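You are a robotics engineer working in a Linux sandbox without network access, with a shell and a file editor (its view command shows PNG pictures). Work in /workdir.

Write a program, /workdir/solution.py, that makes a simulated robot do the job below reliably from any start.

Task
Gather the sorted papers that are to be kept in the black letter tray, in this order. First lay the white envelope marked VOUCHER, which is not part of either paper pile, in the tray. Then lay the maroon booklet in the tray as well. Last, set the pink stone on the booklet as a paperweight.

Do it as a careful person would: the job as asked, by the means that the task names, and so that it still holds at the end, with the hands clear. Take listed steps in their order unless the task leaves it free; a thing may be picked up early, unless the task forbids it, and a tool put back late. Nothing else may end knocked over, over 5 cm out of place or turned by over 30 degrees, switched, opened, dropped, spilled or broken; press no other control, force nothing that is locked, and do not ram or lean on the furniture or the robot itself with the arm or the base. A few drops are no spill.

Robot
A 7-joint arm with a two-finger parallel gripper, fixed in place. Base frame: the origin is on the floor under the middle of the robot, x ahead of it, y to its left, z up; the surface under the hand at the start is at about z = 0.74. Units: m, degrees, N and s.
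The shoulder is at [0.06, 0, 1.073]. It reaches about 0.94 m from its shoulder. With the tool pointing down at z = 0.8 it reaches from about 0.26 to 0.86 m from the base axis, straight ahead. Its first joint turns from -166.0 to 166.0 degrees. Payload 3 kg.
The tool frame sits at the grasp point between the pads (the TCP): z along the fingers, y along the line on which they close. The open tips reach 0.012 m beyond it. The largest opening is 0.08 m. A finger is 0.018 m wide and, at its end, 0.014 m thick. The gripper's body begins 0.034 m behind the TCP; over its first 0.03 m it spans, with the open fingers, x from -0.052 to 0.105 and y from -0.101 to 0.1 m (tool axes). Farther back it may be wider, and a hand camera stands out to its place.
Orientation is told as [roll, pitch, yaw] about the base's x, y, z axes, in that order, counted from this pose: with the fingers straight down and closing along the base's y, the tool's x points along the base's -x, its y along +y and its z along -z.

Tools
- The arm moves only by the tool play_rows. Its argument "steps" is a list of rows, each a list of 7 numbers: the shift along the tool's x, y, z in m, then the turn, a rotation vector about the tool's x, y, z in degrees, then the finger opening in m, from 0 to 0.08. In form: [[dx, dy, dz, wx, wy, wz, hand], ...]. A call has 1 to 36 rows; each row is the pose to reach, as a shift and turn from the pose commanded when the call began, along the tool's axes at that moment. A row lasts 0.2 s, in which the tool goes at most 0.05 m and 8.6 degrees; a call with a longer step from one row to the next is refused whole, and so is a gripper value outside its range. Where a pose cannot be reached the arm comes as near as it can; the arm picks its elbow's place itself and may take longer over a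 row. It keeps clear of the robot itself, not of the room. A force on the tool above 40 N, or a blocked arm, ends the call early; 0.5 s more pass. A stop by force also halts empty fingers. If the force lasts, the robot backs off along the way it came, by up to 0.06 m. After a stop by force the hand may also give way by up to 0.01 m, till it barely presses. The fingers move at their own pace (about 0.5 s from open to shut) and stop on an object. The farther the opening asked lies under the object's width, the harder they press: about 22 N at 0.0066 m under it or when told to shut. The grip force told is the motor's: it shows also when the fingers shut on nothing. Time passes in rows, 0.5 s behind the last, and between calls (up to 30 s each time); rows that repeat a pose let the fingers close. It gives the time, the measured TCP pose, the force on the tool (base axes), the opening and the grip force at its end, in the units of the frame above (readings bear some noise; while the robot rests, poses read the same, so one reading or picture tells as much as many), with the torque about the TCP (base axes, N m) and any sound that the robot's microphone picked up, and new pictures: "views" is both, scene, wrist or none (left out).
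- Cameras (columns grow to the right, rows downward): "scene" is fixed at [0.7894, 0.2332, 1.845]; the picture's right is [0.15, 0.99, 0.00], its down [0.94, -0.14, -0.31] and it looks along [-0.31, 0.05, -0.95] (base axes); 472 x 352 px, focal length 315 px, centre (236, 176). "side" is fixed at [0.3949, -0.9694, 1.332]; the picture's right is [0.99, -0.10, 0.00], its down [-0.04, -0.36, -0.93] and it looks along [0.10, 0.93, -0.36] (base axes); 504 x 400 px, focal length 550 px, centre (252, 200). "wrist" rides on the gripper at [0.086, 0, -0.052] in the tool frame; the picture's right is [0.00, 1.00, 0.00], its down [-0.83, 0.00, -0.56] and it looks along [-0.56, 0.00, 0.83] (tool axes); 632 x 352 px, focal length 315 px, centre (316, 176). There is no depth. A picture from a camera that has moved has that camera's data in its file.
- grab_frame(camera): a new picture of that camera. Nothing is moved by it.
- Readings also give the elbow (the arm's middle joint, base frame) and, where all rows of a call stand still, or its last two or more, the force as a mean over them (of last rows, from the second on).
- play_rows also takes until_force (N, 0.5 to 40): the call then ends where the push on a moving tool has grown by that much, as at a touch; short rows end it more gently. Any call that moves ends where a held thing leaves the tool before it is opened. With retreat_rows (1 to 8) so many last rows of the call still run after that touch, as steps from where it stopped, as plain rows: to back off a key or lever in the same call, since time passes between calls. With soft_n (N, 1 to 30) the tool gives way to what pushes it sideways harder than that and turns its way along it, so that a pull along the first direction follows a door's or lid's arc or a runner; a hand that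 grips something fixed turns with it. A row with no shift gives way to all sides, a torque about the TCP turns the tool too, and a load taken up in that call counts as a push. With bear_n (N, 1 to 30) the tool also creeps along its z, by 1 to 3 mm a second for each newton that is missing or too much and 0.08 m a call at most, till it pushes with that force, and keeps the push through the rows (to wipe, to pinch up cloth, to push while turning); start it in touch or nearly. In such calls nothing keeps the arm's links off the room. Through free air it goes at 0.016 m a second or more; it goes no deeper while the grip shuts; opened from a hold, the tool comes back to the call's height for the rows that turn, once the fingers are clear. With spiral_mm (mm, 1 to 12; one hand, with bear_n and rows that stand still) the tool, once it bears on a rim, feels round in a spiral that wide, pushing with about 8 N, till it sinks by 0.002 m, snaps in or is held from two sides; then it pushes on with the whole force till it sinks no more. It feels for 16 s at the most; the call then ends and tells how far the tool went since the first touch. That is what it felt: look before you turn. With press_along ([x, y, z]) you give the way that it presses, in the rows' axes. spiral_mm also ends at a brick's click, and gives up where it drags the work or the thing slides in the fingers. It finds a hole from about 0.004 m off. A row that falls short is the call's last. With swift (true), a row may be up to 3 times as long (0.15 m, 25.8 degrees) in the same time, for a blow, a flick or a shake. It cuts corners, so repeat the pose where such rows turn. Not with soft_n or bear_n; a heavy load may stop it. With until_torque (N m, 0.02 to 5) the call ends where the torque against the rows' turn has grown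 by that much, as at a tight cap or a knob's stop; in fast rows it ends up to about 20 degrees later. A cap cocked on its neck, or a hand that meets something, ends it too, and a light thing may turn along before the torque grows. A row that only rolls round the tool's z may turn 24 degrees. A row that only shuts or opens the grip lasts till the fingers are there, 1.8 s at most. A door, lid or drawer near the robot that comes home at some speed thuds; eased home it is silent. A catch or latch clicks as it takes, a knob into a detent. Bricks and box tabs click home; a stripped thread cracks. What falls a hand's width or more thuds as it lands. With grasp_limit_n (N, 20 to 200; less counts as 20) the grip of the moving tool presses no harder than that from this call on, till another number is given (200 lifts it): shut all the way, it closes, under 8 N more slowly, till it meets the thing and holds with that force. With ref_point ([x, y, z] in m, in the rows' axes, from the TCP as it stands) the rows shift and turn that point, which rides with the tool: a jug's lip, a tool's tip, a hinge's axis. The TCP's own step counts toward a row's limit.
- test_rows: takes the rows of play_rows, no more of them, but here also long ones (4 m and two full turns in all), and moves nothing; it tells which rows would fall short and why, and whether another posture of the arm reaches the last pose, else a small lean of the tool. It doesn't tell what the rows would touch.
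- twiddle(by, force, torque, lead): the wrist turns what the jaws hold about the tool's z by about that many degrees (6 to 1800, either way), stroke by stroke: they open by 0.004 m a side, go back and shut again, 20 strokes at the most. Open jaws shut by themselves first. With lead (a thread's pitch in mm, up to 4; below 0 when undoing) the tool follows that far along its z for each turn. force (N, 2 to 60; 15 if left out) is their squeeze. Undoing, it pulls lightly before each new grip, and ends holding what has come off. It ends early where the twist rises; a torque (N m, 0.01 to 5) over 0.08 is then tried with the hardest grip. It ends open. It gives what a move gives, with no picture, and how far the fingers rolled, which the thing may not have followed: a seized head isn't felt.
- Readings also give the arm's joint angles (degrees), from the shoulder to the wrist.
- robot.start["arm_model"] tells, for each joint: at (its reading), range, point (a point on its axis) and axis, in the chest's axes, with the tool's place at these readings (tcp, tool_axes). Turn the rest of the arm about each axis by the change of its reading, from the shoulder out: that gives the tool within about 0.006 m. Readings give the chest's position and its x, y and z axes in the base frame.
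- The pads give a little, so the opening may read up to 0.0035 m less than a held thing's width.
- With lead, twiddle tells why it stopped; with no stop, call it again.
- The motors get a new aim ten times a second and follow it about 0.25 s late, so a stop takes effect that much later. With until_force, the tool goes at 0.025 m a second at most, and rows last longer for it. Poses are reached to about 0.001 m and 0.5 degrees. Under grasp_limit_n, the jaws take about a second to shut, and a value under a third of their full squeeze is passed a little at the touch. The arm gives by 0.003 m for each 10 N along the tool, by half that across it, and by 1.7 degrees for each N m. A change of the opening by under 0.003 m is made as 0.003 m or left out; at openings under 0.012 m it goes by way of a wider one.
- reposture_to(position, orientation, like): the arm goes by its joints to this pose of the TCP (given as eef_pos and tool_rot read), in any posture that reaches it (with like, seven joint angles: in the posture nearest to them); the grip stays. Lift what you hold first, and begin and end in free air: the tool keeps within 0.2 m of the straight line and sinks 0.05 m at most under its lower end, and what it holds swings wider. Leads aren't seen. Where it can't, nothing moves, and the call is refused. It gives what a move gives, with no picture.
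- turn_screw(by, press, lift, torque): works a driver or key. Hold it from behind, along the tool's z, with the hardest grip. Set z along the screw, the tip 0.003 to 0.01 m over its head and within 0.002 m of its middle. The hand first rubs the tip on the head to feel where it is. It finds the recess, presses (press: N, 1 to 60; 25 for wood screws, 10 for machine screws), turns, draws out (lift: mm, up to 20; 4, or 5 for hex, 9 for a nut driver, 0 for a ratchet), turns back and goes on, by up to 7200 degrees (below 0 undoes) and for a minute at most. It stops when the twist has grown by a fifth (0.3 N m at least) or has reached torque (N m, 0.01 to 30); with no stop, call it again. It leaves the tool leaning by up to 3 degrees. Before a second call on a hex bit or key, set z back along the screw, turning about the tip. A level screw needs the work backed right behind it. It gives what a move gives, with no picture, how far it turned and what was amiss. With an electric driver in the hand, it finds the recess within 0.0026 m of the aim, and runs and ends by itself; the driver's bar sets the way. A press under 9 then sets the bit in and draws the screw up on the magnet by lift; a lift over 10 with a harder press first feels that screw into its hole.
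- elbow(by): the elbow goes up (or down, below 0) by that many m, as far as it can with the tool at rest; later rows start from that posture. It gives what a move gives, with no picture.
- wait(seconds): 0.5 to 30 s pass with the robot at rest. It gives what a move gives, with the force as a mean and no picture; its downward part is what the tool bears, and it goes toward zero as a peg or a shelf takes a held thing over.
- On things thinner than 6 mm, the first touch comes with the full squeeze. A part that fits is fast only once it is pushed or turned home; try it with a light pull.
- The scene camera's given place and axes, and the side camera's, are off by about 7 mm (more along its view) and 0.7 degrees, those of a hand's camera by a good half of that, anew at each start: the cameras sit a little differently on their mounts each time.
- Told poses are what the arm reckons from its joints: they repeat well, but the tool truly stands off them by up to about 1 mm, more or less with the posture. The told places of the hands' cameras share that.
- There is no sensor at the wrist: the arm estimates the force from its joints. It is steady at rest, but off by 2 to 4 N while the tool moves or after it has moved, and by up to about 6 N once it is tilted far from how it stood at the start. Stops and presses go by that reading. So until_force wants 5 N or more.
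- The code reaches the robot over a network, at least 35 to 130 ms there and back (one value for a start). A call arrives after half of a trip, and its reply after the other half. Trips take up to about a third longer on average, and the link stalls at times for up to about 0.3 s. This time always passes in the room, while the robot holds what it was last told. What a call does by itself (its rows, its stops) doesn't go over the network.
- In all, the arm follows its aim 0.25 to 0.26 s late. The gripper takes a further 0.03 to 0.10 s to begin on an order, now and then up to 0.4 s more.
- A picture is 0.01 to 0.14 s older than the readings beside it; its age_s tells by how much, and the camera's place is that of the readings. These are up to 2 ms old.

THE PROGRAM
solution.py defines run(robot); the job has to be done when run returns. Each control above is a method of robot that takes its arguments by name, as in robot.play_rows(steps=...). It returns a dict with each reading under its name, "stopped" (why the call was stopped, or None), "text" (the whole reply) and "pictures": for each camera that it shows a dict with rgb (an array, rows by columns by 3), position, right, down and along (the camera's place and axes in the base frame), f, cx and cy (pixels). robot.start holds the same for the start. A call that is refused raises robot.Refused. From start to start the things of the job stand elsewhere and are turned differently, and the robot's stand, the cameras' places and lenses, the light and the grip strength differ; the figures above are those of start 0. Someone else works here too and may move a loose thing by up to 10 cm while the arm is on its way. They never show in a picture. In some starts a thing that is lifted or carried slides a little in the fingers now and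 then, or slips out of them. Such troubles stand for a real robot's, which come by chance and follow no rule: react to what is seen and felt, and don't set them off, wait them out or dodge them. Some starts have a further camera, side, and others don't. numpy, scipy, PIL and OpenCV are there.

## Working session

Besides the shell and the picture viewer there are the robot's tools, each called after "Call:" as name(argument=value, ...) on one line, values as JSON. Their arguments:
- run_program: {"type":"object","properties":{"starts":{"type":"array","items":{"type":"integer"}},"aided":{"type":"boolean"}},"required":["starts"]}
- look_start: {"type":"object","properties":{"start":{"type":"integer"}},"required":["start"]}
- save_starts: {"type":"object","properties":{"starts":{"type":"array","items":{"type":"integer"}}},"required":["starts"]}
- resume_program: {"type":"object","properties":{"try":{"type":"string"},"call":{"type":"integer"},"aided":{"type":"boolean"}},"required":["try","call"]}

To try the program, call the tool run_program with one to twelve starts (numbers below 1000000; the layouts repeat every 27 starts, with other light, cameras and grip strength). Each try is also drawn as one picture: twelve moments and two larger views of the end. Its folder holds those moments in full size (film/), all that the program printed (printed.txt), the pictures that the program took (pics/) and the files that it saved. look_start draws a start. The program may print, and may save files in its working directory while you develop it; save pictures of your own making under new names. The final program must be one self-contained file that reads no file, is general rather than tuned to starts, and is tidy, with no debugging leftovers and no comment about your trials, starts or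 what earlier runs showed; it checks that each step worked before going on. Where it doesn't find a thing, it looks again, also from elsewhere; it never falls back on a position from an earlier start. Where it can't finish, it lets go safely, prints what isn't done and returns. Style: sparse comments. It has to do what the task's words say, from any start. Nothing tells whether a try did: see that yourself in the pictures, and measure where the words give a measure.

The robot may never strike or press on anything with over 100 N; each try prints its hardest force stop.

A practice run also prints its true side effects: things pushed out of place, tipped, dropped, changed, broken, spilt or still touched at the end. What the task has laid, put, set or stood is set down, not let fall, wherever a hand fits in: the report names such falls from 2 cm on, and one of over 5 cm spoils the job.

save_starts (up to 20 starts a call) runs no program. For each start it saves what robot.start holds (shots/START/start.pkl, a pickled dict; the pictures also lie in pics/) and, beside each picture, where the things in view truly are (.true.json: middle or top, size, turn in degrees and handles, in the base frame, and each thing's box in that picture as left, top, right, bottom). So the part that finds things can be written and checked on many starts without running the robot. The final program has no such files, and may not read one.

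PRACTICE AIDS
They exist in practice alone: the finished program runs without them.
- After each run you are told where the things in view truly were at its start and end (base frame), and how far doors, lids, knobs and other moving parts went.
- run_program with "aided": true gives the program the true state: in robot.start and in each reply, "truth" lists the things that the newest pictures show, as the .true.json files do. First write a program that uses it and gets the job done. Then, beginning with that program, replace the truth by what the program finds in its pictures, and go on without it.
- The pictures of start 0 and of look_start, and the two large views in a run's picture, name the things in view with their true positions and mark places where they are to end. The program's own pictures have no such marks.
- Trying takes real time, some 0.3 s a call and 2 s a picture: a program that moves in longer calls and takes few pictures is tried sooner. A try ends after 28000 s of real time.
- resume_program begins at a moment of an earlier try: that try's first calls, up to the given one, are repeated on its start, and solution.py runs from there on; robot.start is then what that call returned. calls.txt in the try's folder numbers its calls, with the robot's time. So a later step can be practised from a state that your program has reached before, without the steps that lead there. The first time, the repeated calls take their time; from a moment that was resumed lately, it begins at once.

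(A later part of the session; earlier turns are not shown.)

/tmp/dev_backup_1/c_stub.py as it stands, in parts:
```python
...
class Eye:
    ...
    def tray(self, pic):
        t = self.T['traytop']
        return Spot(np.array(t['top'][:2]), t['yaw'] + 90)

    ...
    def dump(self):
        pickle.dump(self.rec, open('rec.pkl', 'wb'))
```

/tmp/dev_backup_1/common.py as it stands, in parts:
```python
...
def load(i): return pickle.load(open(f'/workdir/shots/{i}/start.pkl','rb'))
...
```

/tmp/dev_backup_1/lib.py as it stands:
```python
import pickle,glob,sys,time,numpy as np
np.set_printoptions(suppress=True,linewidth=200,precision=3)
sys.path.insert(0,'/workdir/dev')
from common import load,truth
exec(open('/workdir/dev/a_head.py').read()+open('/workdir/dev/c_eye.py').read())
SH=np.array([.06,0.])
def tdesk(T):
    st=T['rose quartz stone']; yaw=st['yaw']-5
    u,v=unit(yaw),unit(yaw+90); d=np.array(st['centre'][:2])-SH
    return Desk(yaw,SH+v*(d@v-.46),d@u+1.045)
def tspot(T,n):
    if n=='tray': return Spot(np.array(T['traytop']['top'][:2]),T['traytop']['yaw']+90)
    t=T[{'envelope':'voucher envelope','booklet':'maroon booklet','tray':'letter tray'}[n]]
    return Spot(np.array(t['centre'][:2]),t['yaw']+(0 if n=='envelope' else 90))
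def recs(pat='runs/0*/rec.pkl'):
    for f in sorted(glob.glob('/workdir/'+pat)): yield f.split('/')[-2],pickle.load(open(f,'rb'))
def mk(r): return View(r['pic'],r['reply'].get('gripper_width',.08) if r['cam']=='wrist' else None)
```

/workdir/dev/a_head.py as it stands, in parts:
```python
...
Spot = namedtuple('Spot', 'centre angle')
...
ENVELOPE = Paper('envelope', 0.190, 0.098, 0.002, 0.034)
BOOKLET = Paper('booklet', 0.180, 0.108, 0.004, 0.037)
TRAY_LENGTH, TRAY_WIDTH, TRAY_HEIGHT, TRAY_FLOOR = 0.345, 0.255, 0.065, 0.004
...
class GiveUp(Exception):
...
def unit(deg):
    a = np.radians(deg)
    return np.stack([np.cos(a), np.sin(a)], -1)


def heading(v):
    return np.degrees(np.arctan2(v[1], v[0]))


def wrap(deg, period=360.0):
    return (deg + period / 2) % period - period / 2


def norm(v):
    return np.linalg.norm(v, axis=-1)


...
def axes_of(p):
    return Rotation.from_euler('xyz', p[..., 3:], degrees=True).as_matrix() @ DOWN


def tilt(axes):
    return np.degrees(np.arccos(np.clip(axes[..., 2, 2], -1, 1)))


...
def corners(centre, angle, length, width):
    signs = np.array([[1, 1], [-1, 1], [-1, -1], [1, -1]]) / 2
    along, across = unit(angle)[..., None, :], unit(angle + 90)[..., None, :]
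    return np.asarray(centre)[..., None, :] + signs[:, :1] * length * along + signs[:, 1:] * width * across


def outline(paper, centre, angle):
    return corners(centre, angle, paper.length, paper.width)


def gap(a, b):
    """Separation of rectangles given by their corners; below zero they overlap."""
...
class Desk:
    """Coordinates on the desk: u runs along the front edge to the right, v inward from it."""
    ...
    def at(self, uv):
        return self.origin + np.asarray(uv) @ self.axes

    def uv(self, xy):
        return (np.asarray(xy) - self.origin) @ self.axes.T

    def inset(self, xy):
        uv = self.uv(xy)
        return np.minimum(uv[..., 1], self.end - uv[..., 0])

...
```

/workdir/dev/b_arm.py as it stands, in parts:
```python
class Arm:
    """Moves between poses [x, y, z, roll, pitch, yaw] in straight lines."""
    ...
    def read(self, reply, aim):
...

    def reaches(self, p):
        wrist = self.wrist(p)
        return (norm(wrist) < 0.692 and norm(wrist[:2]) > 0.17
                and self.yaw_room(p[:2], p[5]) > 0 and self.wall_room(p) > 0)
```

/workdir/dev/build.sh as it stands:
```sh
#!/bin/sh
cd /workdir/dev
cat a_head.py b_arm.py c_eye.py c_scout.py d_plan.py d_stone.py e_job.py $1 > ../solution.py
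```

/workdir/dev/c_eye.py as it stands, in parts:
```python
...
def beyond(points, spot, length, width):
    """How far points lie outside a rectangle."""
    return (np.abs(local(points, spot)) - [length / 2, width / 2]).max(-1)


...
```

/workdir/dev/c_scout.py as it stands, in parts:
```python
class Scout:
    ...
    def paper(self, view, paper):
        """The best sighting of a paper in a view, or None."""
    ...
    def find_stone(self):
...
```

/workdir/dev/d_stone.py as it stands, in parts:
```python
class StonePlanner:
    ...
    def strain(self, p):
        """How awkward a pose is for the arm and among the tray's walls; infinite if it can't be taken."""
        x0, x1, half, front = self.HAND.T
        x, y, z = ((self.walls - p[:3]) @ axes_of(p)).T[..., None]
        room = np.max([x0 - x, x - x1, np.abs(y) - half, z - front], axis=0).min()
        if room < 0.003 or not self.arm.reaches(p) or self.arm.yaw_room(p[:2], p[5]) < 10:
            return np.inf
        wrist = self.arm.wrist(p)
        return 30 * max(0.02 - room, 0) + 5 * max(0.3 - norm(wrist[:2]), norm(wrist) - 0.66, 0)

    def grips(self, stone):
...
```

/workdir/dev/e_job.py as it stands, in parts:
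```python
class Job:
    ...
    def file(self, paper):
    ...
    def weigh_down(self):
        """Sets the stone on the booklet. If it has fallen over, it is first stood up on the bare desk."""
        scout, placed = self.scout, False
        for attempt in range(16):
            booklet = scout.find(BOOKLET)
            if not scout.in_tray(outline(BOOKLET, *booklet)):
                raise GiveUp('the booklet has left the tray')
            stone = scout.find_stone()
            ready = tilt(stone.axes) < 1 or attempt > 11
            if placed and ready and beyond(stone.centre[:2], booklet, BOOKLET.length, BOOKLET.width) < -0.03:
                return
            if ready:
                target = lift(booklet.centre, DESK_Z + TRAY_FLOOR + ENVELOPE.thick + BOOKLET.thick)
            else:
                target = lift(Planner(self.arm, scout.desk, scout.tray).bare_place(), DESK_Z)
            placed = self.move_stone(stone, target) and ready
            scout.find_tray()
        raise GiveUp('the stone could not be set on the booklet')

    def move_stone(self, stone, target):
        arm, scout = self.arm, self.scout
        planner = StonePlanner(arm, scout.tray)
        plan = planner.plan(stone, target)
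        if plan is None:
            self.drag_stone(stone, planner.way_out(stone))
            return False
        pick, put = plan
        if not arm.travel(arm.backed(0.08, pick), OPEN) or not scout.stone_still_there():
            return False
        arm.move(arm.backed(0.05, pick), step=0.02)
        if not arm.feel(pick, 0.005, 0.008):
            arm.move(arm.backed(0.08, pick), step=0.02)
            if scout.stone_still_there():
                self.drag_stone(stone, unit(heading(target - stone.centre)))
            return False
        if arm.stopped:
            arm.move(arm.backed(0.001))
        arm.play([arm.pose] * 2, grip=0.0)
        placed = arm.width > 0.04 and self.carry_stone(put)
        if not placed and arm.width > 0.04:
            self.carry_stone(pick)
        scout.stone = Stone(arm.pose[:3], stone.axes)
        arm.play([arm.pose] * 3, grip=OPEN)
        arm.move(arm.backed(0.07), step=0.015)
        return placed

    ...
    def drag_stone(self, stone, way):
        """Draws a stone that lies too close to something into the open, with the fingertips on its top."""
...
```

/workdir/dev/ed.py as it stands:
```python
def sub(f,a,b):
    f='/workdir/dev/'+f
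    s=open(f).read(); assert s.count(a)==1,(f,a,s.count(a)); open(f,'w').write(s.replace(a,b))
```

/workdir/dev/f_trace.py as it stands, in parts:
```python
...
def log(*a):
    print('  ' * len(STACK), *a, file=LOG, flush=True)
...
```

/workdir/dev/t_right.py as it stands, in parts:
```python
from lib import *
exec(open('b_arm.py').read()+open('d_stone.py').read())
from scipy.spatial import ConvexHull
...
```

View /tmp/a.png

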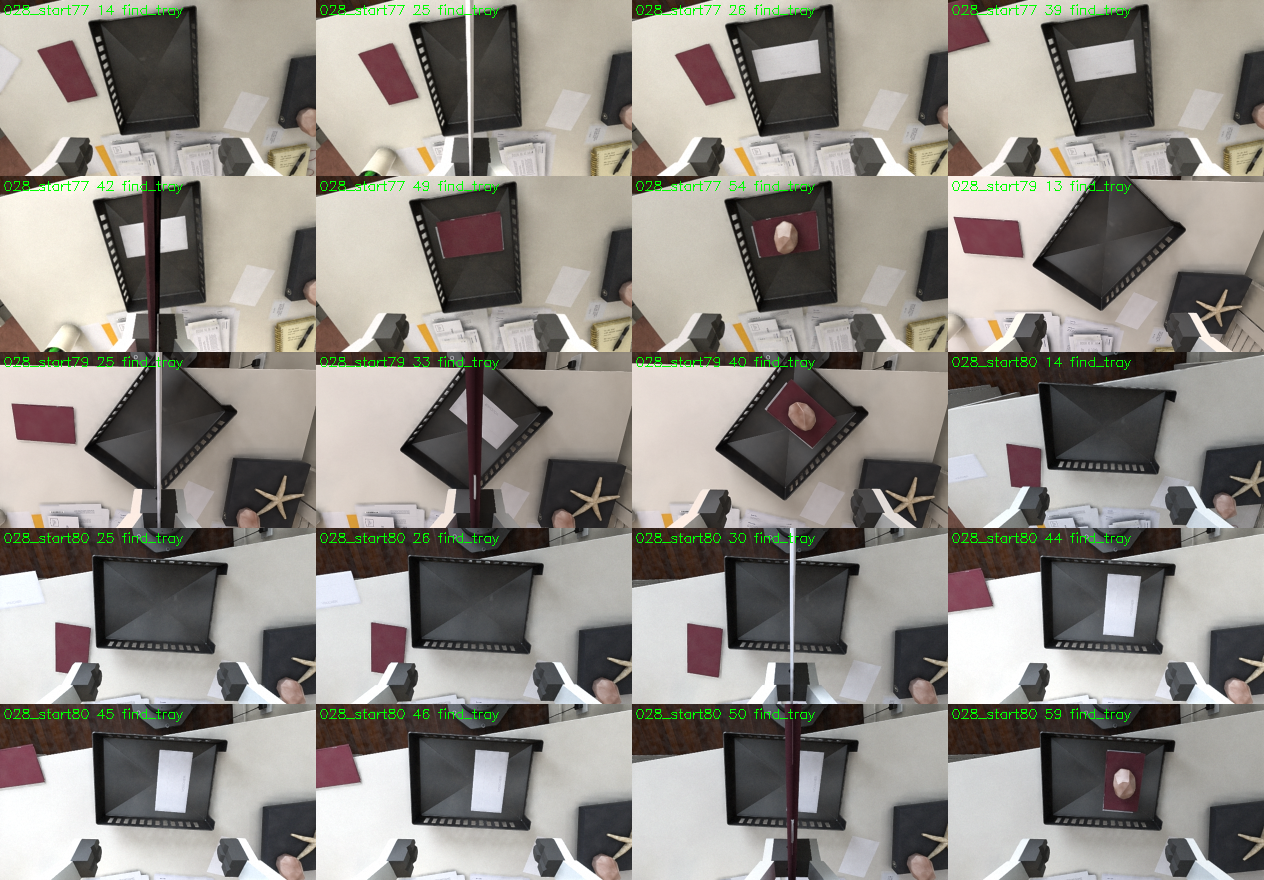

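```bash
cd /workdir && grep -A32 "find_stone" runs/028_start82/log.txt | head -40 | cut -c1-170
```

```text
 find_stone -> [-0.404  0.456] foot 0.775 tilt 0 err [-0.2  0.1  0.2] 0 pics 3 #157
   plan [  0.314   0.819   0.801   0.     35.    232.805] [  0.236   0.41    0.776   0.     35.    232.805]
   feel True [ 0. -0. -1.] calls 1 [-1.   1.   0.5] False
     ~ stone [0.   0.   0.06] 0 z 0.863 tilt 0 #164
     ~ stone [-0.078 -0.41   0.   ] 0 z 0.863 tilt 0 #165
     ~ stone [ 0.001  0.002 -0.02 ] 0 z 0.843 tilt 0 #166
     ~ stone [ 0.     0.001 -0.004] 0 z 0.839 tilt 1 #167
     feel False [ 0.  1. 70.] calls 2 [ 0.1  1.6 -4.6] False
   carry_stone [  0.236   0.41    0.776   0.     35.    232.805] -> False w 0.0641 q [ 111.   25.  -39.  161.   -2.  -33. -152.] #167
     ~ stone [ 0.    -0.001  0.025] 0 z 0.864 tilt 1 #168
     ~ stone [ 0.077  0.409 -0.003] 0 z 0.861 tilt 0 #169
     ~ stone [ 0.001 -0.001 -0.057] 0 z 0.804 tilt 0 #170
     feel True [ 1. -1.  9.] calls 1 [-0.7  0.9  0.6] True
   carry_stone [  0.314   0.819   0.801   0.     35.    232.805] -> True w 0.0641 q [  84.   70.  -17.   61.   -1.   19. -150.] #170
 move_stone [-0.404  0.456] foot 0.775 tilt 0 -> False w 0.0799 q [  89.   55.  -19.   81.   -3.   14. -148.] #172
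 find_tray -> [-0.115  0.113] 0 err [-2.6  1.7] -0.1 pics 1 #178
 find booklet -> [-0.168  0.114] -90 err [0.3 1.2] -0.2 pics 1 #180
 find_stone -> [-0.402  0.457] foot 0.772 tilt 0 err [ 0.6  0.8 -2.6] 0 pics 2 #185
   plan [  0.315   0.819   0.798   0.     35.    232.685] [  0.236   0.411   0.776   0.     35.    232.685]
   feel True [ 0. -0. -0.] calls 1 [-1.3  0.1  0.1] False
     ~ stone [0.    0.    0.062] 0 z 0.865 tilt 0 #192
     ~ stone [-0.08  -0.407  0.   ] 0 z 0.865 tilt 0 #193
     ~ stone [ 0.001 -0.001 -0.087] 0 z 0.778 tilt 0 #194
     feel True [0. 0. 6.] calls 1 [-0.9  0.1 -2.1] True
   carry_stone [  0.236   0.411   0.776   0.     35.    232.685] -> True w 0.0636 q [  68.   23.   -2.  139. -156.   18.  -11.] #194
 move_stone [-0.402  0.457] foot 0.772 tilt 0 -> True w 0.0797 q [  70.    9.   -4.  149. -149.   14.  -18.] #196
 find_tray -> [-0.115  0.112] 0 err [-3.1  1.7] 0.0 pics 1 #200
 find booklet -> [-0.169  0.113] -90 err [-0.2  1.4] -0.1 pics 1 #202
 find_stone -> [-0.167  0.115] foot 0.750 tilt 0 err [ 1.5  1.2 -0.2] 0 pics 2 #206
```

```bash
cd /workdir/dev && python3 - <<'E'
from ed import sub
sub('b_arm.py','''    def reaches(self, p):
        wrist = self.wrist(p)
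        return (norm(wrist) < 0.692 and norm(wrist[:2]) > 0.17
''','''    def bend(self, p):
        """The sixth joint's angle with the elbow on top."""
        wrist, axis = self.wrist(p), axes_of(p)[:, 2]
        forearm = np.arccos(min((norm(wrist) + 0.0475 / norm(wrist)) / 0.786, 1)) - np.arcsin(wrist[2] / norm(wrist))
        return np.degrees(np.arctan2(-axis[2], axis[:2] @ unit(heading(wrist))) - forearm) - 12

    def reaches(self, p):
        wrist = self.wrist(p)
        return (norm(wrist) < 0.692 and norm(wrist[:2]) > 0.17 and self.bend(p) > -27
''')
sub('d_stone.py','''        wrist = self.arm.wrist(p)
        return 30 * max(0.02 - room, 0) + 5 * max(0.3 - norm(wrist[:2]), norm(wrist) - 0.66, 0)
''','''        return 30 * max(0.02 - room, 0) + max(-self.arm.bend(p) / 50, 5 * (norm(self.arm.wrist(p)) - 0.66), 0)
''')
E
cat > q.py <<'E'
from lib import *
exec(open('b_arm.py').read())
arm=Arm.__new__(Arm); arm.shoulder=SH; arm.shoulder_z=1.073; arm.desk=None
o=[]
for name,rec in recs('runs/028*/rec.pkl'):
    for r in rec:
        p=r['reply']; q=p['joint angles']
        if abs(q[2])<12 and abs(q[4])<30: o.append((q[5],arm.bend(np.r_[p['eef_pos'],p['tool_rot']])))
o=np.array(o); print(len(o),np.percentile(o[:,0]-o[:,1],[0,5,50,95,100]),o[:,0].min())
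print([ (j['range']) for j in load(0)['arm_model']] if isinstance(load(0)['arm_model'],list) else load(0)['arm_model']['range'])
E
python3 q.py; python3 t_right.py | head -9 | cut -c1-200
```

```text
203 [-0.162 -0.128 -0.01   0.199  1.419] 24.8
[[-164.0, 164.0], [-99.0, 99.0], [-164.0, 164.0], [6.0, 174.0], [-164.0, 164.0], [-33.0, 179.0], [-209.0, 119.0]]
(array([  0.312,   0.816,   0.801,   0.   ,  35.   , 229.858]), array([ 0.3  ,  0.311,  0.776,  0.   , 35.   , 79.858])) 0.5
(array([  0.312,   0.746,   0.8  ,   0.   ,   5.   , 231.335]), array([  0.3  ,   0.31 ,   0.775,   0.   ,   5.   , 231.335])) 0.2
(array([  0.383,   0.745,   0.801,   0.   ,  25.   , 229.589]), array([ 0.3  ,  0.311,  0.776,  0.   , 25.   , 69.589])) 1.0
(array([  0.347,   0.781,   0.801,   0.   ,  30.   , 229.846]), array([ 0.3  ,  0.311,  0.776,  0.   , 30.   , 79.846])) 0.8
(array([  0.698,   0.307,   0.799,   0.   ,   0.   , 182.696]), array([  0.3  ,   0.31 ,   0.774,   0.   ,   0.   , 232.696])) 0.5
(array([  0.748,   0.406,   0.802,   0.   ,  20.   , 184.571]), array([ 0.3  ,  0.311,  0.777,  0.   , 20.   , 64.571])) 0.6
(array([  0.35 ,   0.711,   0.8  ,   0.   ,   5.   , 230.811]), array([  0.3  ,   0.31 ,   0.775,   0.   ,   5.   , 230.811])) 0.1
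(array([  0.312,   0.746,   0.801,   0.   ,   5.   , 228.335]), array([  0.3  ,   0.31 ,   0.776,   0.   ,   5.   , 228.335])) 0.2
(array([  0.313,   0.746,   0.8  ,  -5.   ,   0.   , 117.335]), array([  0.3  ,   0.31 ,   0.775,  -5.   ,   0.   , 227.335])) 0.3
```

```bash
cd /workdir/dev && cat common.py | head -20; cat > t_plan.py <<'E'
from lib import *
import sys,multiprocessing as mp
exec(open('b_arm.py').read()+open('d_plan.py').read()+open('e_job.py').read())
L={}
for name,rec in recs('runs/0[12][248]_*/rec.pkl'):
    if name[:3] not in('012','014','024','028'): continue
    T=next((r['T'] for r in rec if all(k in r['T'] for k in('rose quartz stone','voucher envelope','maroon booklet','traytop'))))
    d=tdesk(T); L[int(name.split('start')[1])%27]=(d,[tspot(T,n) for n in('tray','envelope','booklet')])
pickle.dump({k:((d.yaw,d.origin,d.end),[tuple(s) for s in S]) for k,(d,S) in L.items()},open('/tmp/layouts.pkl','wb'))
for k,(d,S) in sorted(L.items()): print(k,round(d.yaw),round(d.end,2),'front %.2f'%norm(d.origin-SH),[((d.uv(s.centre)-[d.end,0]).round(2).tolist(),round(wrap(s.angle-d.yaw))) for s in S])
E
python3 t_plan.py
```

```text
import pickle,json,glob,numpy as np,cv2,os
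def load(i): return pickle.load(open(f'/workdir/shots/{i}/start.pkl','rb'))
def truth(i):
    th={}
    for f in glob.glob(f'/workdir/shots/{i}/pics/*.true.json'):
        for t in json.load(open(f))['things']:
            if 'centre' in t: th[t['name']]=t
    return th
def proj(p,P):
    d=np.asarray(P,float)-np.asarray(p['position'])
    z=d@np.asarray(p['along'])
    return np.stack([p['cx']+p['f']*(d@np.asarray(p['right']))/z,p['cy']+p['f']*(d@np.asarray(p['down']))/z],-1)
def rect(p,yaw,u0,u1,v0,v1,res,z=0.74):
    u=np.array([np.cos(np.radians(yaw)),np.sin(np.radians(yaw)),0]);v=np.array([-u[1],u[0],0])
    U,V=np.meshgrid(np.arange(u0,u1,res),np.arange(v1,v0,-res))
    P=U[...,None]*u+V[...,None]*v+[0,0,z]
    q=proj(p,P).astype(np.float32)-0.5
    return cv2.remap(p['rgb'],q[...,0],q[...,1],cv2.INTER_LINEAR)
0 -45 0.65 front 0.25 [([-0.75, 0.25], 93), ([-0.15, 0.22], -72), ([-0.36, 0.27], 28)]
1 -45 0.65 front 0.30 [([-0.76, 0.12], 0), ([-0.15, 0.25], -164), ([-0.36, 0.2], -99)]
2 -45 0.7 front 0.25 [([-0.66, 0.13], 156), ([-0.21, 0.17], 58), ([-0.39, 0.13], 90)]
3 -90 0.64 front 0.23 [([-0.73, 0.14], -101), ([-0.13, 0.15], -87), ([-0.44, 0.08], -30)]
4 -90 0.74 front 0.18 [([-0.78, 0.21], -81), ([-0.2, 0.13], 171), ([-0.43, 0.07], 27)]
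5 -45 0.7 front 0.25 [([-0.75, 0.2], -83), ([-0.17, 0.09], 98), ([-0.36, 0.12], -4)]
6 -45 0.69 front 0.30 [([-0.73, 0.14], -94), ([-0.12, 0.17], 19), ([-0.41, 0.08], -147)]
7 -45 0.65 front 0.30 [([-0.73, 0.17], 170), ([-0.1, 0.15], 177), ([-0.45, 0.17], -90)]
8 -45 0.7 front 0.25 [([-0.8, 0.17], -87), ([-0.21, 0.17], -50), ([-0.43, 0.18], -146)]
9 -45 0.65 front 0.30 [([-0.68, 0.18], 88), ([-0.17, 0.24], -31), ([-0.42, 0.12], 151)]
10 -45 0.7 front 0.25 [([-0.76, 0.25], 96), ([-0.08, 0.21], -97), ([-0.44, 0.25], -161)]
11 -45 0.7 front 0.30 [([-0.78, 0.21], -70), ([-0.24, 0.17], -79), ([-0.41, 0.26], 80)]
12 -45 0.75 front 0.30 [([-0.77, 0.13], 176), ([-0.08, 0.11], -51), ([-0.34, 0.24], -147)]
13 -45 0.75 front 0.25 [([-0.7, 0.14], -172), ([-0.04, 0.16], -92), ([-0.33, 0.1], -85)]
14 -45 0.7 front 0.30 [([-0.7, 0.16], 12), ([-0.3, 0.06], -169), ([-0.37, 0.25], 156)]
15 -45 0.75 front 0.30 [([-0.64, 0.14], 86), ([-0.13, 0.2], -166), ([-0.37, 0.17], -3)]
16 -45 0.7 front 0.25 [([-0.69, 0.2], 93), ([-0.08, 0.15], 103), ([-0.41, 0.23], 166)]
17 -45 0.7 front 0.25 [([-0.74, 0.2], -62), ([-0.23, 0.17], -137), ([-0.41, 0.12], -85)]
18 -45 0.7 front 0.30 [([-0.72, 0.2], -88), ([-0.17, 0.25], 119), ([-0.41, 0.15], -39)]
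19 -45 0.75 front 0.30 [([-0.79, 0.16], -85), ([-0.17, 0.18], -114), ([-0.46, 0.11], 91)]
20 -45 0.7 front 0.25 [([-0.69, 0.24], 90), ([-0.22, 0.23], -175), ([-0.42, 0.21], 163)]
21 -45 0.75 front 0.30 [([-0.66, 0.16], -96), ([-0.09, 0.22], 12), ([-0.34, 0.13], -157)]
22 -90 0.74 front 0.18 [([-0.79, 0.21], 111), ([-0.34, 0.13], 66), ([-0.49, 0.26], -91)]
23 -45 0.7 front 0.25 [([-0.59, 0.24], 87), ([-0.1, 0.14], 35), ([-0.33, 0.19], -86)]
24 -45 0.75 front 0.30 [([-0.74, 0.17], 77), ([-0.22, 0.08], -19), ([-0.29, 0.25], 4)]
25 -45 0.75 front 0.25 [([-0.76, 0.17], 51), ([-0.1, 0.16], 175), ([-0.41, 0.17], 177)]
26 -45 0.75 front 0.30 [([-0.68, 0.13], -12), ([-0.13, 0.21], -178), ([-0.37, 0.24], -109)]
```

```bash
cd /workdir/dev && nproc && cat > t_plan.py <<'E'
from lib import *
import sys,multiprocessing as mp,collections
exec(open('b_arm.py').read()+open('d_plan.py').read()+open('e_job.py').read())
def layout(seed,push):
    R=np.random.default_rng(seed)
    yaw,end,front=[(-45,R.choice([.65,.7,.75]),R.choice([.25,.3])),(-90,R.choice([.64,.69,.74]),R.choice([.18,.23]))][int(R.random()<.25)]
    d=Desk(yaw,SH+front*unit(yaw+90),end)
    def ok(S):
        C=[corners(*S[0],TRAY_LENGTH,TRAY_WIDTH),outline(ENVELOPE,*S[1]),outline(BOOKLET,*S[2])]
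        return (min(gap(C[i],C[j]) for i,j in((0,1),(0,2),(1,2)))>0.012 and all(d.uv(c)[:,1].max()<.43 for c in C) and all(d.inset(c).min()>-.06 for c in C)
            and all(d.inset(s.centre)>.035 for s in S) and all(norm(s.centre-SH)<.86 for s in S))
    while True:
        S=[Spot(d.at([end+R.uniform(*u),R.uniform(*v)]),R.uniform(0,360)) for u,v in(((-.8,-.59),(.12,.25)),((-.34,-.04),(.06,.25)),((-.49,-.29),(.07,.27)))]
        if ok(S): break
    while push:
        k=R.integers(3); S2=list(S); S2[k]=Spot(S[k].centre+R.uniform(.05,.1)*unit(R.uniform(0,360)),S[k].angle)
        if ok(S2): return d,S2
    return d,S
class Sc:
    def find(s,p): return s.spots[p]
    def find_tray(s): return s.tray
    def in_tray(s,pts): return beyond(pts,s.tray,TRAY_LENGTH,TRAY_WIDTH).max()<0
class J(Job):
    def stroke(s,planner,paper,goal,turn=0.):
        spot=s.scout.spots[paper]; twist=np.clip(turn*(1.65 if paper is ENVELOPE else 1.07),-60,60)
        press=planner.press(paper,spot,goal,bool(turn),twist)
        if press is None: raise GiveUp(f'{paper.name} out of reach')
        s.n+=1; s.log.append((paper.name[0],s.scout.desk.uv(goal).round(2).tolist(),round(turn),press.grip))
        s.scout.spots[paper]=Spot(spot.centre+(goal-spot.centre)*(.9 if paper is ENVELOPE else .98)+s.R.normal(0,.003 if turn else .001,2),spot.angle+twist*(.6 if paper is ENVELOPE else .93)+s.R.normal(0,1 if press.grip else 8))
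    def take(s,p,spot): return .01
    def deliver(s,p,depth): s.scout.spots[p]=Spot(s.scout.tray.centre,s.scout.tray.angle)
def one(a):
    d,S=layout(*a); j=J.__new__(J); j.n=0; j.log=[]; j.R=np.random.default_rng(0)
    arm=j.arm=Arm.__new__(Arm); arm.shoulder=SH; arm.shoulder_z=1.073; arm.desk=d; arm.pose=np.zeros(6)
    s=j.scout=Sc(); s.desk=d; s.tray=S[0]; s.spots={ENVELOPE:S[1],BOOKLET:S[2]}
    try: j.file(ENVELOPE); j.file(BOOKLET); r='ok'
    except GiveUp as e: r=str(e)
    return r,j.n,a,(round(d.yaw),d.end,round(norm(d.origin-SH),2),[(d.uv(x.centre).round(2).tolist(),round(wrap(x.angle-d.yaw))) for x in S]),j.log
if __name__=='__main__':
  for push in (0,1):
    res=mp.Pool().map(one,[(k,push) for k in range(int(sys.argv[1]))])
    print(collections.Counter(r[0] for r in res),np.percentile([r[1] for r in res],[50,90,100]))
    for r in [r for r in res if r[0]!='ok'][:14]: print(' ',*r[:4],r[4][-2:])
E
export OMP_NUM_THREADS=1; time python3 t_plan.py 400 | cut -c1-260
```

```text
2
Still running in the background as job /tmp/bash_jobs.1000/57be0c9ac9e5 (pid 5186).
```

```bash
cat /tmp/bash_jobs.1000/57be0c9ac9e5/stdout /tmp/bash_jobs.1000/57be0c9ac9e5/stderr
```

```text
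2
Counter({'ok': 400}) [ 8. 10. 13.]
Counter({'ok': 400}) [ 8. 10. 13.]

real	17m9.908s
user	32m8.828s
sys	1m18.111s
```

```bash
cd /workdir/dev && python3 - <<'E'
from ed import sub
sub('e_job.py','''            booklet = scout.find(BOOKLET)
            if not scout.in_tray(outline(BOOKLET, *booklet)):
                raise GiveUp('the booklet has left the tray')
            stone = scout.find_stone()
            ready = tilt(stone.axes) < 1 or attempt > 11
            if placed and ready and beyond(stone.centre[:2], booklet, BOOKLET.length, BOOKLET.width) < -0.03:
                return
''','''            stone = scout.find_stone()
            hides_edge = -0.03 <= self.off_booklet(stone) < 0.05
            booklet = scout.spots[BOOKLET] if hides_edge else scout.find(BOOKLET)
            if not scout.in_tray(outline(BOOKLET, *booklet)):
                raise GiveUp('the booklet has left the tray')
            ready = tilt(stone.axes) < 1 or attempt > 11
            if placed and ready and self.off_booklet(stone) < -0.03:
                return
''')
sub('e_job.py','''    def move_stone(self''','''    def off_booklet(self, stone):
        return beyond(stone.centre[:2], self.scout.spots[BOOKLET], BOOKLET.length, BOOKLET.width)

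    def move_stone(self''')
E
cat > x_drag.py <<'E'

_wd = Job.weigh_down
def wd(self):
    _wd(self)
    scout = self.scout
    corner = corners(*scout.tray, TRAY_LENGTH - 0.1, TRAY_WIDTH - 0.1)
    for k in range(5):
        stone = scout.find_stone()
        c = corner[norm(corner - stone.centre[:2]).argmin()]
        log('to corner', norm(c - stone.centre[:2]))
        if norm(c - stone.centre[:2]) < 0.015: break
        self.drag_stone(stone, unit(heading(c - stone.centre[:2])))
    log('=== recover'); _wd(self)
Job.weigh_down = wd
E
./build.sh "f_trace.py x_drag.py"
```

```text
(no output)
```

Call:
run_program(starts=[79,82], aided=true)

```text
start 79: the program ran to its end; ended at 454 s after 283 calls; force stops 0; side effects: letter tray is still touched; picture: runs/029_start79/film.png
truly, at the start (base frame, m): voucher envelope middle [0.801, -0.172, 0.741], turned 130.0 degrees; letter tray top [0.348, 0.303, 0.744], turned -84.0 degrees; maroon booklet middle [0.589, 0.054, 0.742], turned 42.0 degrees; rose quartz stone middle [0.348, 0.711, 0.803], turned -40.0 degrees; letter tray middle [0.348, 0.303, 0.772], turned -84.0 degrees; note sheet middle [0.454, 0.576, 0.74], its own corners [[0.366, 0.596, 0.74], [0.402, 0.503, 0.74], [0.542, 0.557, 0.74], [0.506, 0.65, 0.74]], 100% lying open
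truly, at the end (base frame, m): voucher envelope middle [0.23, 0.347, 0.745], turned -86.0 degrees; letter tray top [0.311, 0.329, 0.744], turned -85.0 degrees; maroon booklet middle [0.217, 0.351, 0.747], turned -175.0 degrees; rose quartz stone middle [0.227, 0.353, 0.778], turned 12.0 degrees; letter tray middle [0.311, 0.329, 0.772], turned -85.0 degrees
truly, parts that move: button of the front black pen slides from 0 (shut) to 6 (open) mm: -0 at the start, -0 to -0 on the way, -0 at the end; button of the side black pen slides from 0 (shut) to 6 (open) mm: -0 at the start, -0 to -0 on the way, -0 at the end; button of the rear black pen slides from 0 (shut) to 6 (open) mm: -0 at the start, -0 to -0 on the way, -0 at the end; button of the blue pen slides from 0 (shut) to 6 (open) mm: -0 at the start, -0 to -0 on the way, -0 at the end; top pages of the notebook turns from 0 (shut) to 178 (open) degrees: -0 at the start, -0 to -0 on the way, -0 at the end; near louvred closet door turns from 0 (shut) to 75 (open) degrees: 0 at the start, 0 to 0 on the way, 0 at the end

start 82: the program ran to its end; ended at 420 s after 257 calls; force stops 0; side effects: letter tray was pushed out of place; picture: runs/029_start82/film.png
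truly, at the start (base frame, m): voucher envelope middle [0.796, 0.036, 0.741], turned 151.0 degrees; letter tray top [0.276, 0.371, 0.744], turned -135.0 degrees; maroon booklet middle [0.61, 0.151, 0.742], turned 126.0 degrees; rose quartz stone middle [0.312, 0.817, 0.803], turned -40.0 degrees
truly, at the end (base frame, m): voucher envelope middle [0.178, 0.403, 0.745], turned -132.0 degrees; letter tray top [0.224, 0.37, 0.744], turned -132.0 degrees; maroon booklet middle [0.164, 0.409, 0.747], turned 138.0 degrees; rose quartz stone middle [0.16, 0.411, 0.778], turned -137.0 degrees; letter tray middle [0.224, 0.37, 0.772], turned -132.0 degrees; note sheet middle [0.418, 0.683, 0.74], its own corners [[0.33, 0.702, 0.74], [0.366, 0.609, 0.74], [0.506, 0.663, 0.74], [0.47, 0.756, 0.74]], 100% lying open; navy box lid middle [0.219, 0.807, 0.759], turned -47.0 degrees
truly, parts that move: button of the front black pen slides from 0 (shut) to 6 (open) mm: -0 at the start, -0 to -0 on the way, -0 at the end; button of the side black pen slides from 0 (shut) to 6 (open) mm: -0 at the start, -0 to -0 on the way, -0 at the end; button of the blue pen slides from 0 (shut) to 6 (open) mm: -0 at the start, -0 to -0 on the way, -0 at the end; top pages of the notebook turns from 0 (shut) to 178 (open) degrees: -0 at the start, -0 to -0 on the way, -0 at the end; near louvred closet door turns from 0 (shut) to 75 (open) degrees: 0 at the start, 0 to 0 on the way, 0 at the end
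Not done (the booklet has left the tray): the stone is not on the booklet
```

```bash
cd /workdir && for d in runs/029*; do echo $d; sed -n '/find_stone/,$p' $d/log.txt | grep -v find_tray | cut -c1-130; done
```

```text
runs/029_start79
 find_stone -> [-0.303  0.459] foot 0.776 tilt 0 err [-0.7  0.6  1.2] 0 pics 3 #121
 find booklet -> [-0.047  0.129] -39 err [0.2 1.1] -0.4 pics 1 #124
   plan [  0.35    0.714   0.801   0.      5.    230.951] [  0.295   0.3     0.775   0.      5.    190.951]
   feel True [0. 0. 0.] calls 1 [ 0.5  1.2 -0.4] False
     ~ stone [ 0.    -0.001  0.058] 0 z 0.861 tilt 0 #131
     ~ stone [-0.056 -0.411  0.003] -40 z 0.864 tilt 0 #132
     ~ stone [ 0.001  0.    -0.086] 0 z 0.778 tilt 0 #133
     feel True [ 1.  0. 10.] calls 1 [-0.4  1.3 -2.8] True
   carry_stone [  0.295   0.3     0.775   0.      5.    190.951] -> True w 0.0643 q [  47.   17.   -2.  156.  -40.    3. -106.] #1
 move_stone [-0.303  0.459] foot 0.776 tilt 0 -> True w 0.08 q [  34.    0.   17.  162.  -13.   14. -127.] #135
 find_stone -> [-0.046  0.129] foot 0.750 tilt 0 err [-0.1  0.4 -0. ] 0 pics 2 #143
 find booklet -> [-0.047  0.129] -39 err [0.2 0.7] -0.5 pics 1 #145
 find_stone -> [-0.046  0.129] foot 0.751 tilt 0 err [0.  0.3 0.6] 0 pics 2 #149
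 to corner 0.10344354681887838
   feel True [ 0.  1. 20.] calls 1 [-0.5  3.1 -0.6] True
   ~ envelope [-0.014  0.012  0.   ] 0 z 0.745 tilt 0 #154
   ~ booklet [-0.018  0.015  0.   ] 0 z 0.747 tilt 0 #154
   ~ stone [-0.018  0.015  0.   ] 0 z 0.777 tilt 0 #154
 drag_stone [-0.046  0.129] foot 0.751 tilt 0 -> None  #155
 find_stone -> [-0.069  0.128] foot 0.750 tilt 0 err [0.7 0.6 0.2] 0 pics 2 #160
 to corner 0.080378511146341
   feel True [ 0.  0. 21.] calls 1 [1.8 1.8 1.2] True
   ~ envelope [-0.014  0.012  0.   ] 0 z 0.745 tilt 0 #165
   ~ booklet [-0.016  0.014  0.   ] 0 z 0.747 tilt 0 #165
   ~ stone [-0.016  0.014  0.   ] 0 z 0.777 tilt 0 #165
   ~ tray [-0.004  0.003  0.   ] 0 z 0.772 tilt 0 #165
 drag_stone [-0.069  0.128] foot 0.750 tilt 0 -> None  #166
 find_stone -> [-0.091  0.126] foot 0.750 tilt 0 err [0.1 1.1 0.3] 0 pics 2 #171
 to corner 0.05833547220575719
   feel True [ 0. -1. 21.] calls 1 [1.9 0.5 1.3] True
   ~ envelope [-0.014  0.015  0.   ] -1 z 0.745 tilt 0 #176
   ~ booklet [-0.014  0.015  0.   ] -1 z 0.747 tilt 0 #176
   ~ stone [-0.015  0.015  0.001] -1 z 0.778 tilt 0 #176
   ~ tray [-0.014  0.013  0.   ] -1 z 0.772 tilt 0 #176
 drag_stone [-0.091  0.126] foot 0.750 tilt 0 -> None  #177
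 find_stone -> [-0.112  0.127] foot 0.751 tilt 0 err [0.9 0.6 0.7] 0 pics 2 #182
 to corner 0.0376249568364643
   feel True [-0.  1. 20.] calls 1 [-0.6  1.1  1.3] True
   ~ envelope [-0.017  0.013  0.   ] 0 z 0.745 tilt 0 #187
   ~ booklet [-0.017  0.013  0.   ] 0 z 0.747 tilt 0 #187
   ~ stone [-0.019  0.014  0.001] 0 z 0.778 tilt 0 #187
   ~ tray [-0.017  0.012  0.   ] 0 z 0.772 tilt 0 #187
 drag_stone [-0.112  0.127] foot 0.751 tilt 0 -> None  #188
 find_stone -> [-0.136  0.123] foot 0.751 tilt 0 err [0.7 0.3 1.1] 0 pics 2 #193
 to corner 0.014094236472526575
 === recover
 find_stone -> [-0.136  0.123] foot 0.751 tilt 0 err [0.4 0.2 0.6] 0 pics 2 #197
   plan [0.228 0.358 0.775 0.    0.    8.86 ] [0.295 0.3   0.774 0.    0.    8.86 ]
   feel True [ 1. -0.  0.] calls 1 [-0.2  1.9  0.3] False
     ~ stone [-0.001  0.     0.084] 0 z 0.862 tilt 0 #204
     ~ stone [ 0.067 -0.056  0.001] 0 z 0.863 tilt 0 #205
     ~ stone [ 0.    -0.002 -0.085] 0 z 0.778 tilt 1 #206
     feel True [ 0. -0. 11.] calls 1 [ 0.9  1.  -2.8] True
   carry_stone [0.295 0.3   0.774 0.    0.    8.86 ] -> True w 0.0646 q [ 40.  16.   8. 157. -17.   7.  56.] #206
   ~ stone [ 0.005  0.001 -0.001] 0 z 0.777 tilt 7 #207
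   ~ stone [0.    0.003 0.   ] 1 z 0.777 tilt 7 #208
 move_stone [-0.136  0.123] foot 0.751 tilt 0 -> True w 0.0797 q [ 33.   1.  19. 160.  -1.  19.  44.] #208
   ~ stone [0.    0.003 0.   ] 3 z 0.777 tilt 7 #210
 find_stone -> [-0.052  0.141] foot 0.749 tilt 0 err [-0.9  0.3  1.3] -7 pics 2 #215
   ~ stone [0.    0.003 0.   ] 2 z 0.776 tilt 7 #218
 find booklet -> [-0.136  0.12 ] -41 err [-0.6  0.5] -0.0 pics 2 #219
   plan [  0.3     0.311   0.774  10.      0.    194.463] [  0.226   0.356   0.775  10.      0.    104.463]
   ~ stone [0.001 0.006 0.   ] 5 z 0.776 tilt 7 #220
   stone_still_there -> False  #222
 move_stone [-0.052  0.141] foot 0.749 tilt 0 -> False w 0.0797 q [  46.    4.    9.  151.  -16.   32. -126.] #222
 find_stone -> [-0.062  0.154] foot 0.747 tilt 0 err [-0.8  0.9 -0.8] -7 pics 2 #230
   plan [ 0.303  0.328  0.773  0.     5.    33.543] [  0.227   0.357   0.775   0.      5.    103.543]
   ~ stone [0.    0.001 0.   ] 0 z 0.776 tilt 6 #231
   feel True [ 0. -0. -0.] calls 1 [0.4 1.5 0. ] False
     ~ stone [-0.002  0.001  0.   ] 0 z 0.776 tilt 7 #237
     STOP #237 stopped in row 5: the held thing left the tool; the commanded pose is now the measured one
   carry_stone [  0.227   0.357   0.775   0.      5.    103.543] -> False w 0.0 q [ 33.   8.  19. 152.  -2.  25.  21.] #237
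 move_stone [-0.062  0.154] foot 0.747 tilt 0 -> False w 0.08 q [ 33.  -3.  20. 150.   4.  38.  16.] #239
   ~ stone [0.    0.001 0.   ] 1 z 0.776 tilt 6 #242
 find_stone -> [-0.066  0.156] foot 0.747 tilt 0 err [-0.4  0.6 -1. ] -6 pics 2 #245
   plan [ 0.301  0.333  0.771  0.     0.    34.11 ] [  0.227   0.357   0.774   0.      0.    104.11 ]
   feel True [-0. -0.  1.] calls 1 [-0.5  1.6  1.5] True
     ~ envelope [-0.007 -0.003  0.   ] 0 z 0.745 tilt 0 #253
     ~ booklet [-0.006 -0.003  0.   ] -1 z 0.747 tilt 0 #253
     ~ stone [-0.008 -0.005  0.   ] 2 z 0.776 tilt 6 #253
     STOP #253 stopped in row 6: the held thing left the tool; the commanded pose is now the measured one
   carry_stone [  0.227   0.357   0.774   0.      0.    104.11 ] -> False w 0.0 q [ 33.   5.  20. 154.  -4.  21.  23.] #253
 move_stone [-0.066  0.156] foot 0.747 tilt 0 -> False w 0.08 q [ 33.  -8.  21. 154.   6.  34.  16.] #255
 find_stone -> [-0.068  0.149] foot 0.748 tilt 0 err [-0.4  0.1 -0. ] -6 pics 2 #261
   plan [ 0.295  0.329  0.772  0.     0.    34.513] [  0.227   0.357   0.774   0.      0.    104.513]
   feel True [ 0. -1. -0.] calls 1 [-0.8  0.3 -0.1] False
   ~ envelope [ 0.001 -0.003  0.   ] 0 z 0.745 tilt 0 #267
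   ~ stone [ 0.001 -0.003  0.   ] 0 z 0.776 tilt 6 #267
     ~ stone [0.001 0.    0.089] 0 z 0.865 tilt 6 #268
     ~ stone [-0.068  0.028 -0.002] 69 z 0.863 tilt 7 #269
     ~ stone [ 0.002  0.    -0.082] 1 z 0.781 tilt 6 #270
     feel True [ 1.  1. 13.] calls 1 [-2.1  0.4 -3.5] True
   carry_stone [  0.227   0.357   0.774   0.      0.    104.513] -> True w 0.0646 q [ 45.  18.  14. 154. -25.  10. -21.] #270
   ~ stone [-0.001 -0.001 -0.003] 0 z 0.778 tilt 0 #271
 move_stone [-0.068  0.149] foot 0.748 tilt 0 -> True w 0.08 q [ 35.   3.  29. 157.  -4.  21. -37.] #272
 find_stone -> [-0.136  0.119] foot 0.748 tilt 0 err [-0.6  1.  -2.1] 0 pics 2 #280
 find booklet -> [-0.14  0.11] -40 err [-0.9  1.8] 0.2 pics 1 #282
runs/029_start82
 find_stone -> [-0.403  0.457] foot 0.774 tilt 0 err [-0.2 -0.  -1.4] 0 pics 3 #155
 find booklet -> [-0.17   0.113] -89 err [-0.9  1.1] 0.6 pics 1 #158
   plan [  0.314   0.819   0.799   0.     35.    232.798] [  0.232   0.411   0.776   0.     35.    132.798]
   feel True [-0.  0. -1.] calls 1 [ 0.4 -0.4  0.7] False
     ~ stone [0.    0.    0.062] 0 z 0.865 tilt 0 #166
     ~ stone [-0.081 -0.404  0.001] -100 z 0.866 tilt 0 #167
     ~ stone [-0.001 -0.001 -0.088] 0 z 0.778 tilt 0 #168
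     feel True [-0. -1.  7.] calls 1 [-1.4  0.  -2. ] True
   carry_stone [  0.232   0.411   0.776   0.     35.    132.798] -> True w 0.0638 q [ 86.  28. -10. 131. -34.  47. -28.] #168
 move_stone [-0.403  0.457] foot 0.774 tilt 0 -> True w 0.0799 q [ 88.  22.  -7. 128. -30.  57. -30.] #170
 find_stone -> [-0.169  0.112] foot 0.749 tilt 0 err [ 0.1  0.3 -1.3] 0 pics 2 #177
 find booklet -> [-0.169  0.112] -89 err [-0.7  0.5] 0.4 pics 1 #179
 find_stone -> [-0.169  0.111] foot 0.748 tilt 0 err [-0.1 -0.1 -1.6] 0 pics 2 #183
 to corner 0.1016318450827325
   feel True [-1. -0. 22.] calls 1 [-1.3  0.3  2.9] True
   ~ envelope [-0.027 -0.001  0.   ] 0 z 0.745 tilt 0 #189
   ~ booklet [-0.028 -0.001  0.   ] 0 z 0.747 tilt 0 #189
   ~ stone [-0.028 -0.001 -0.001] 0 z 0.777 tilt 0 #189
 drag_stone [-0.169  0.111] foot 0.748 tilt 0 -> None  #190
 find_stone -> [-0.188  0.092] foot 0.751 tilt 0 err [ 0.8 -0.5  0.9] 0 pics 2 #196
 to corner 0.07459485714567554
   feel True [ 0.  0. 20.] calls 1 [-0.8  0.   0.4] True
   ~ envelope [-0.016  0.001  0.   ] 1 z 0.745 tilt 0 #202
   ~ booklet [-0.022  0.001  0.   ] 1 z 0.747 tilt 0 #202
   ~ stone [-0.022  0.001  0.   ] 0 z 0.777 tilt 0 #202
   ~ tray [-0.007  0.001  0.   ] 0 z 0.772 tilt 0 #202
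 drag_stone [-0.188  0.092] foot 0.751 tilt 0 -> None  #203
 find_stone -> [-0.204  0.077] foot 0.749 tilt 0 err [ 0.5  0.1 -0.7] 0 pics 2 #209
 to corner 0.052443627679942165
   feel True [-1.  1. 21.] calls 1 [2.4 2.7 0.6] True
   ~ envelope [-0.023 -0.002  0.   ] 1 z 0.745 tilt 0 #215
   ~ booklet [-0.023 -0.002  0.   ] 2 z 0.747 tilt 0 #215
   ~ stone [-0.024 -0.003  0.   ] 1 z 0.777 tilt 0 #215
   ~ tray [-0.022 -0.001  0.   ] 1 z 0.772 tilt 0 #215
 drag_stone [-0.204  0.077] foot 0.749 tilt 0 -> None  #216
 find_stone -> [-0.219  0.059] foot 0.750 tilt 0 err [ 1.   0.5 -0.4] 0 pics 2 #222
 to corner 0.028918448901361245
   feel True [ 1. -0. 21.] calls 1 [0.1 0.7 0.3] True
   ~ envelope [-0.024 -0.003  0.   ] 1 z 0.745 tilt 0 #228
   ~ booklet [-0.026 -0.003  0.   ] 1 z 0.747 tilt 0 #228
   ~ stone [-0.025 -0.003  0.   ] 1 z 0.777 tilt 0 #228
   ~ tray [-0.023 -0.001  0.   ] 1 z 0.772 tilt 0 #228
 drag_stone [-0.219  0.059] foot 0.750 tilt 0 -> None  #229
 find_stone -> [-0.235  0.039] foot 0.747 tilt 0 err [ 1.8  0.  -2.5] 0 pics 2 #235
 to corner 0.004147728031964333
 === recover
 find_stone -> [-0.236  0.038] foot 0.749 tilt 0 err [ 0.6  0.1 -1.3] 0 pics 2 #239
   plan None None
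     feel True [ 0. -0. 22.] calls 1 [-0.8  0.2  2. ] True
     ~ envelope [0.029 0.003 0.   ] 0 z 0.745 tilt 0 #245
     ~ booklet [0.029 0.002 0.   ] 0 z 0.747 tilt 0 #245
     ~ stone [0.029 0.003 0.   ] 0 z 0.777 tilt 0 #245
   drag_stone [-0.236  0.038] foot 0.749 tilt 0 -> None  #246
 move_stone [-0.236  0.038] foot 0.749 tilt 0 -> False w 0.0 q [  81.    6.   -5.  152.    2.   21. -109.] #246
 find_stone -> [-0.218  0.061] foot 0.750 tilt 0 err [0.4 0.5 0.1] 0 pics 2 #255
 let_go -> None  #257
```

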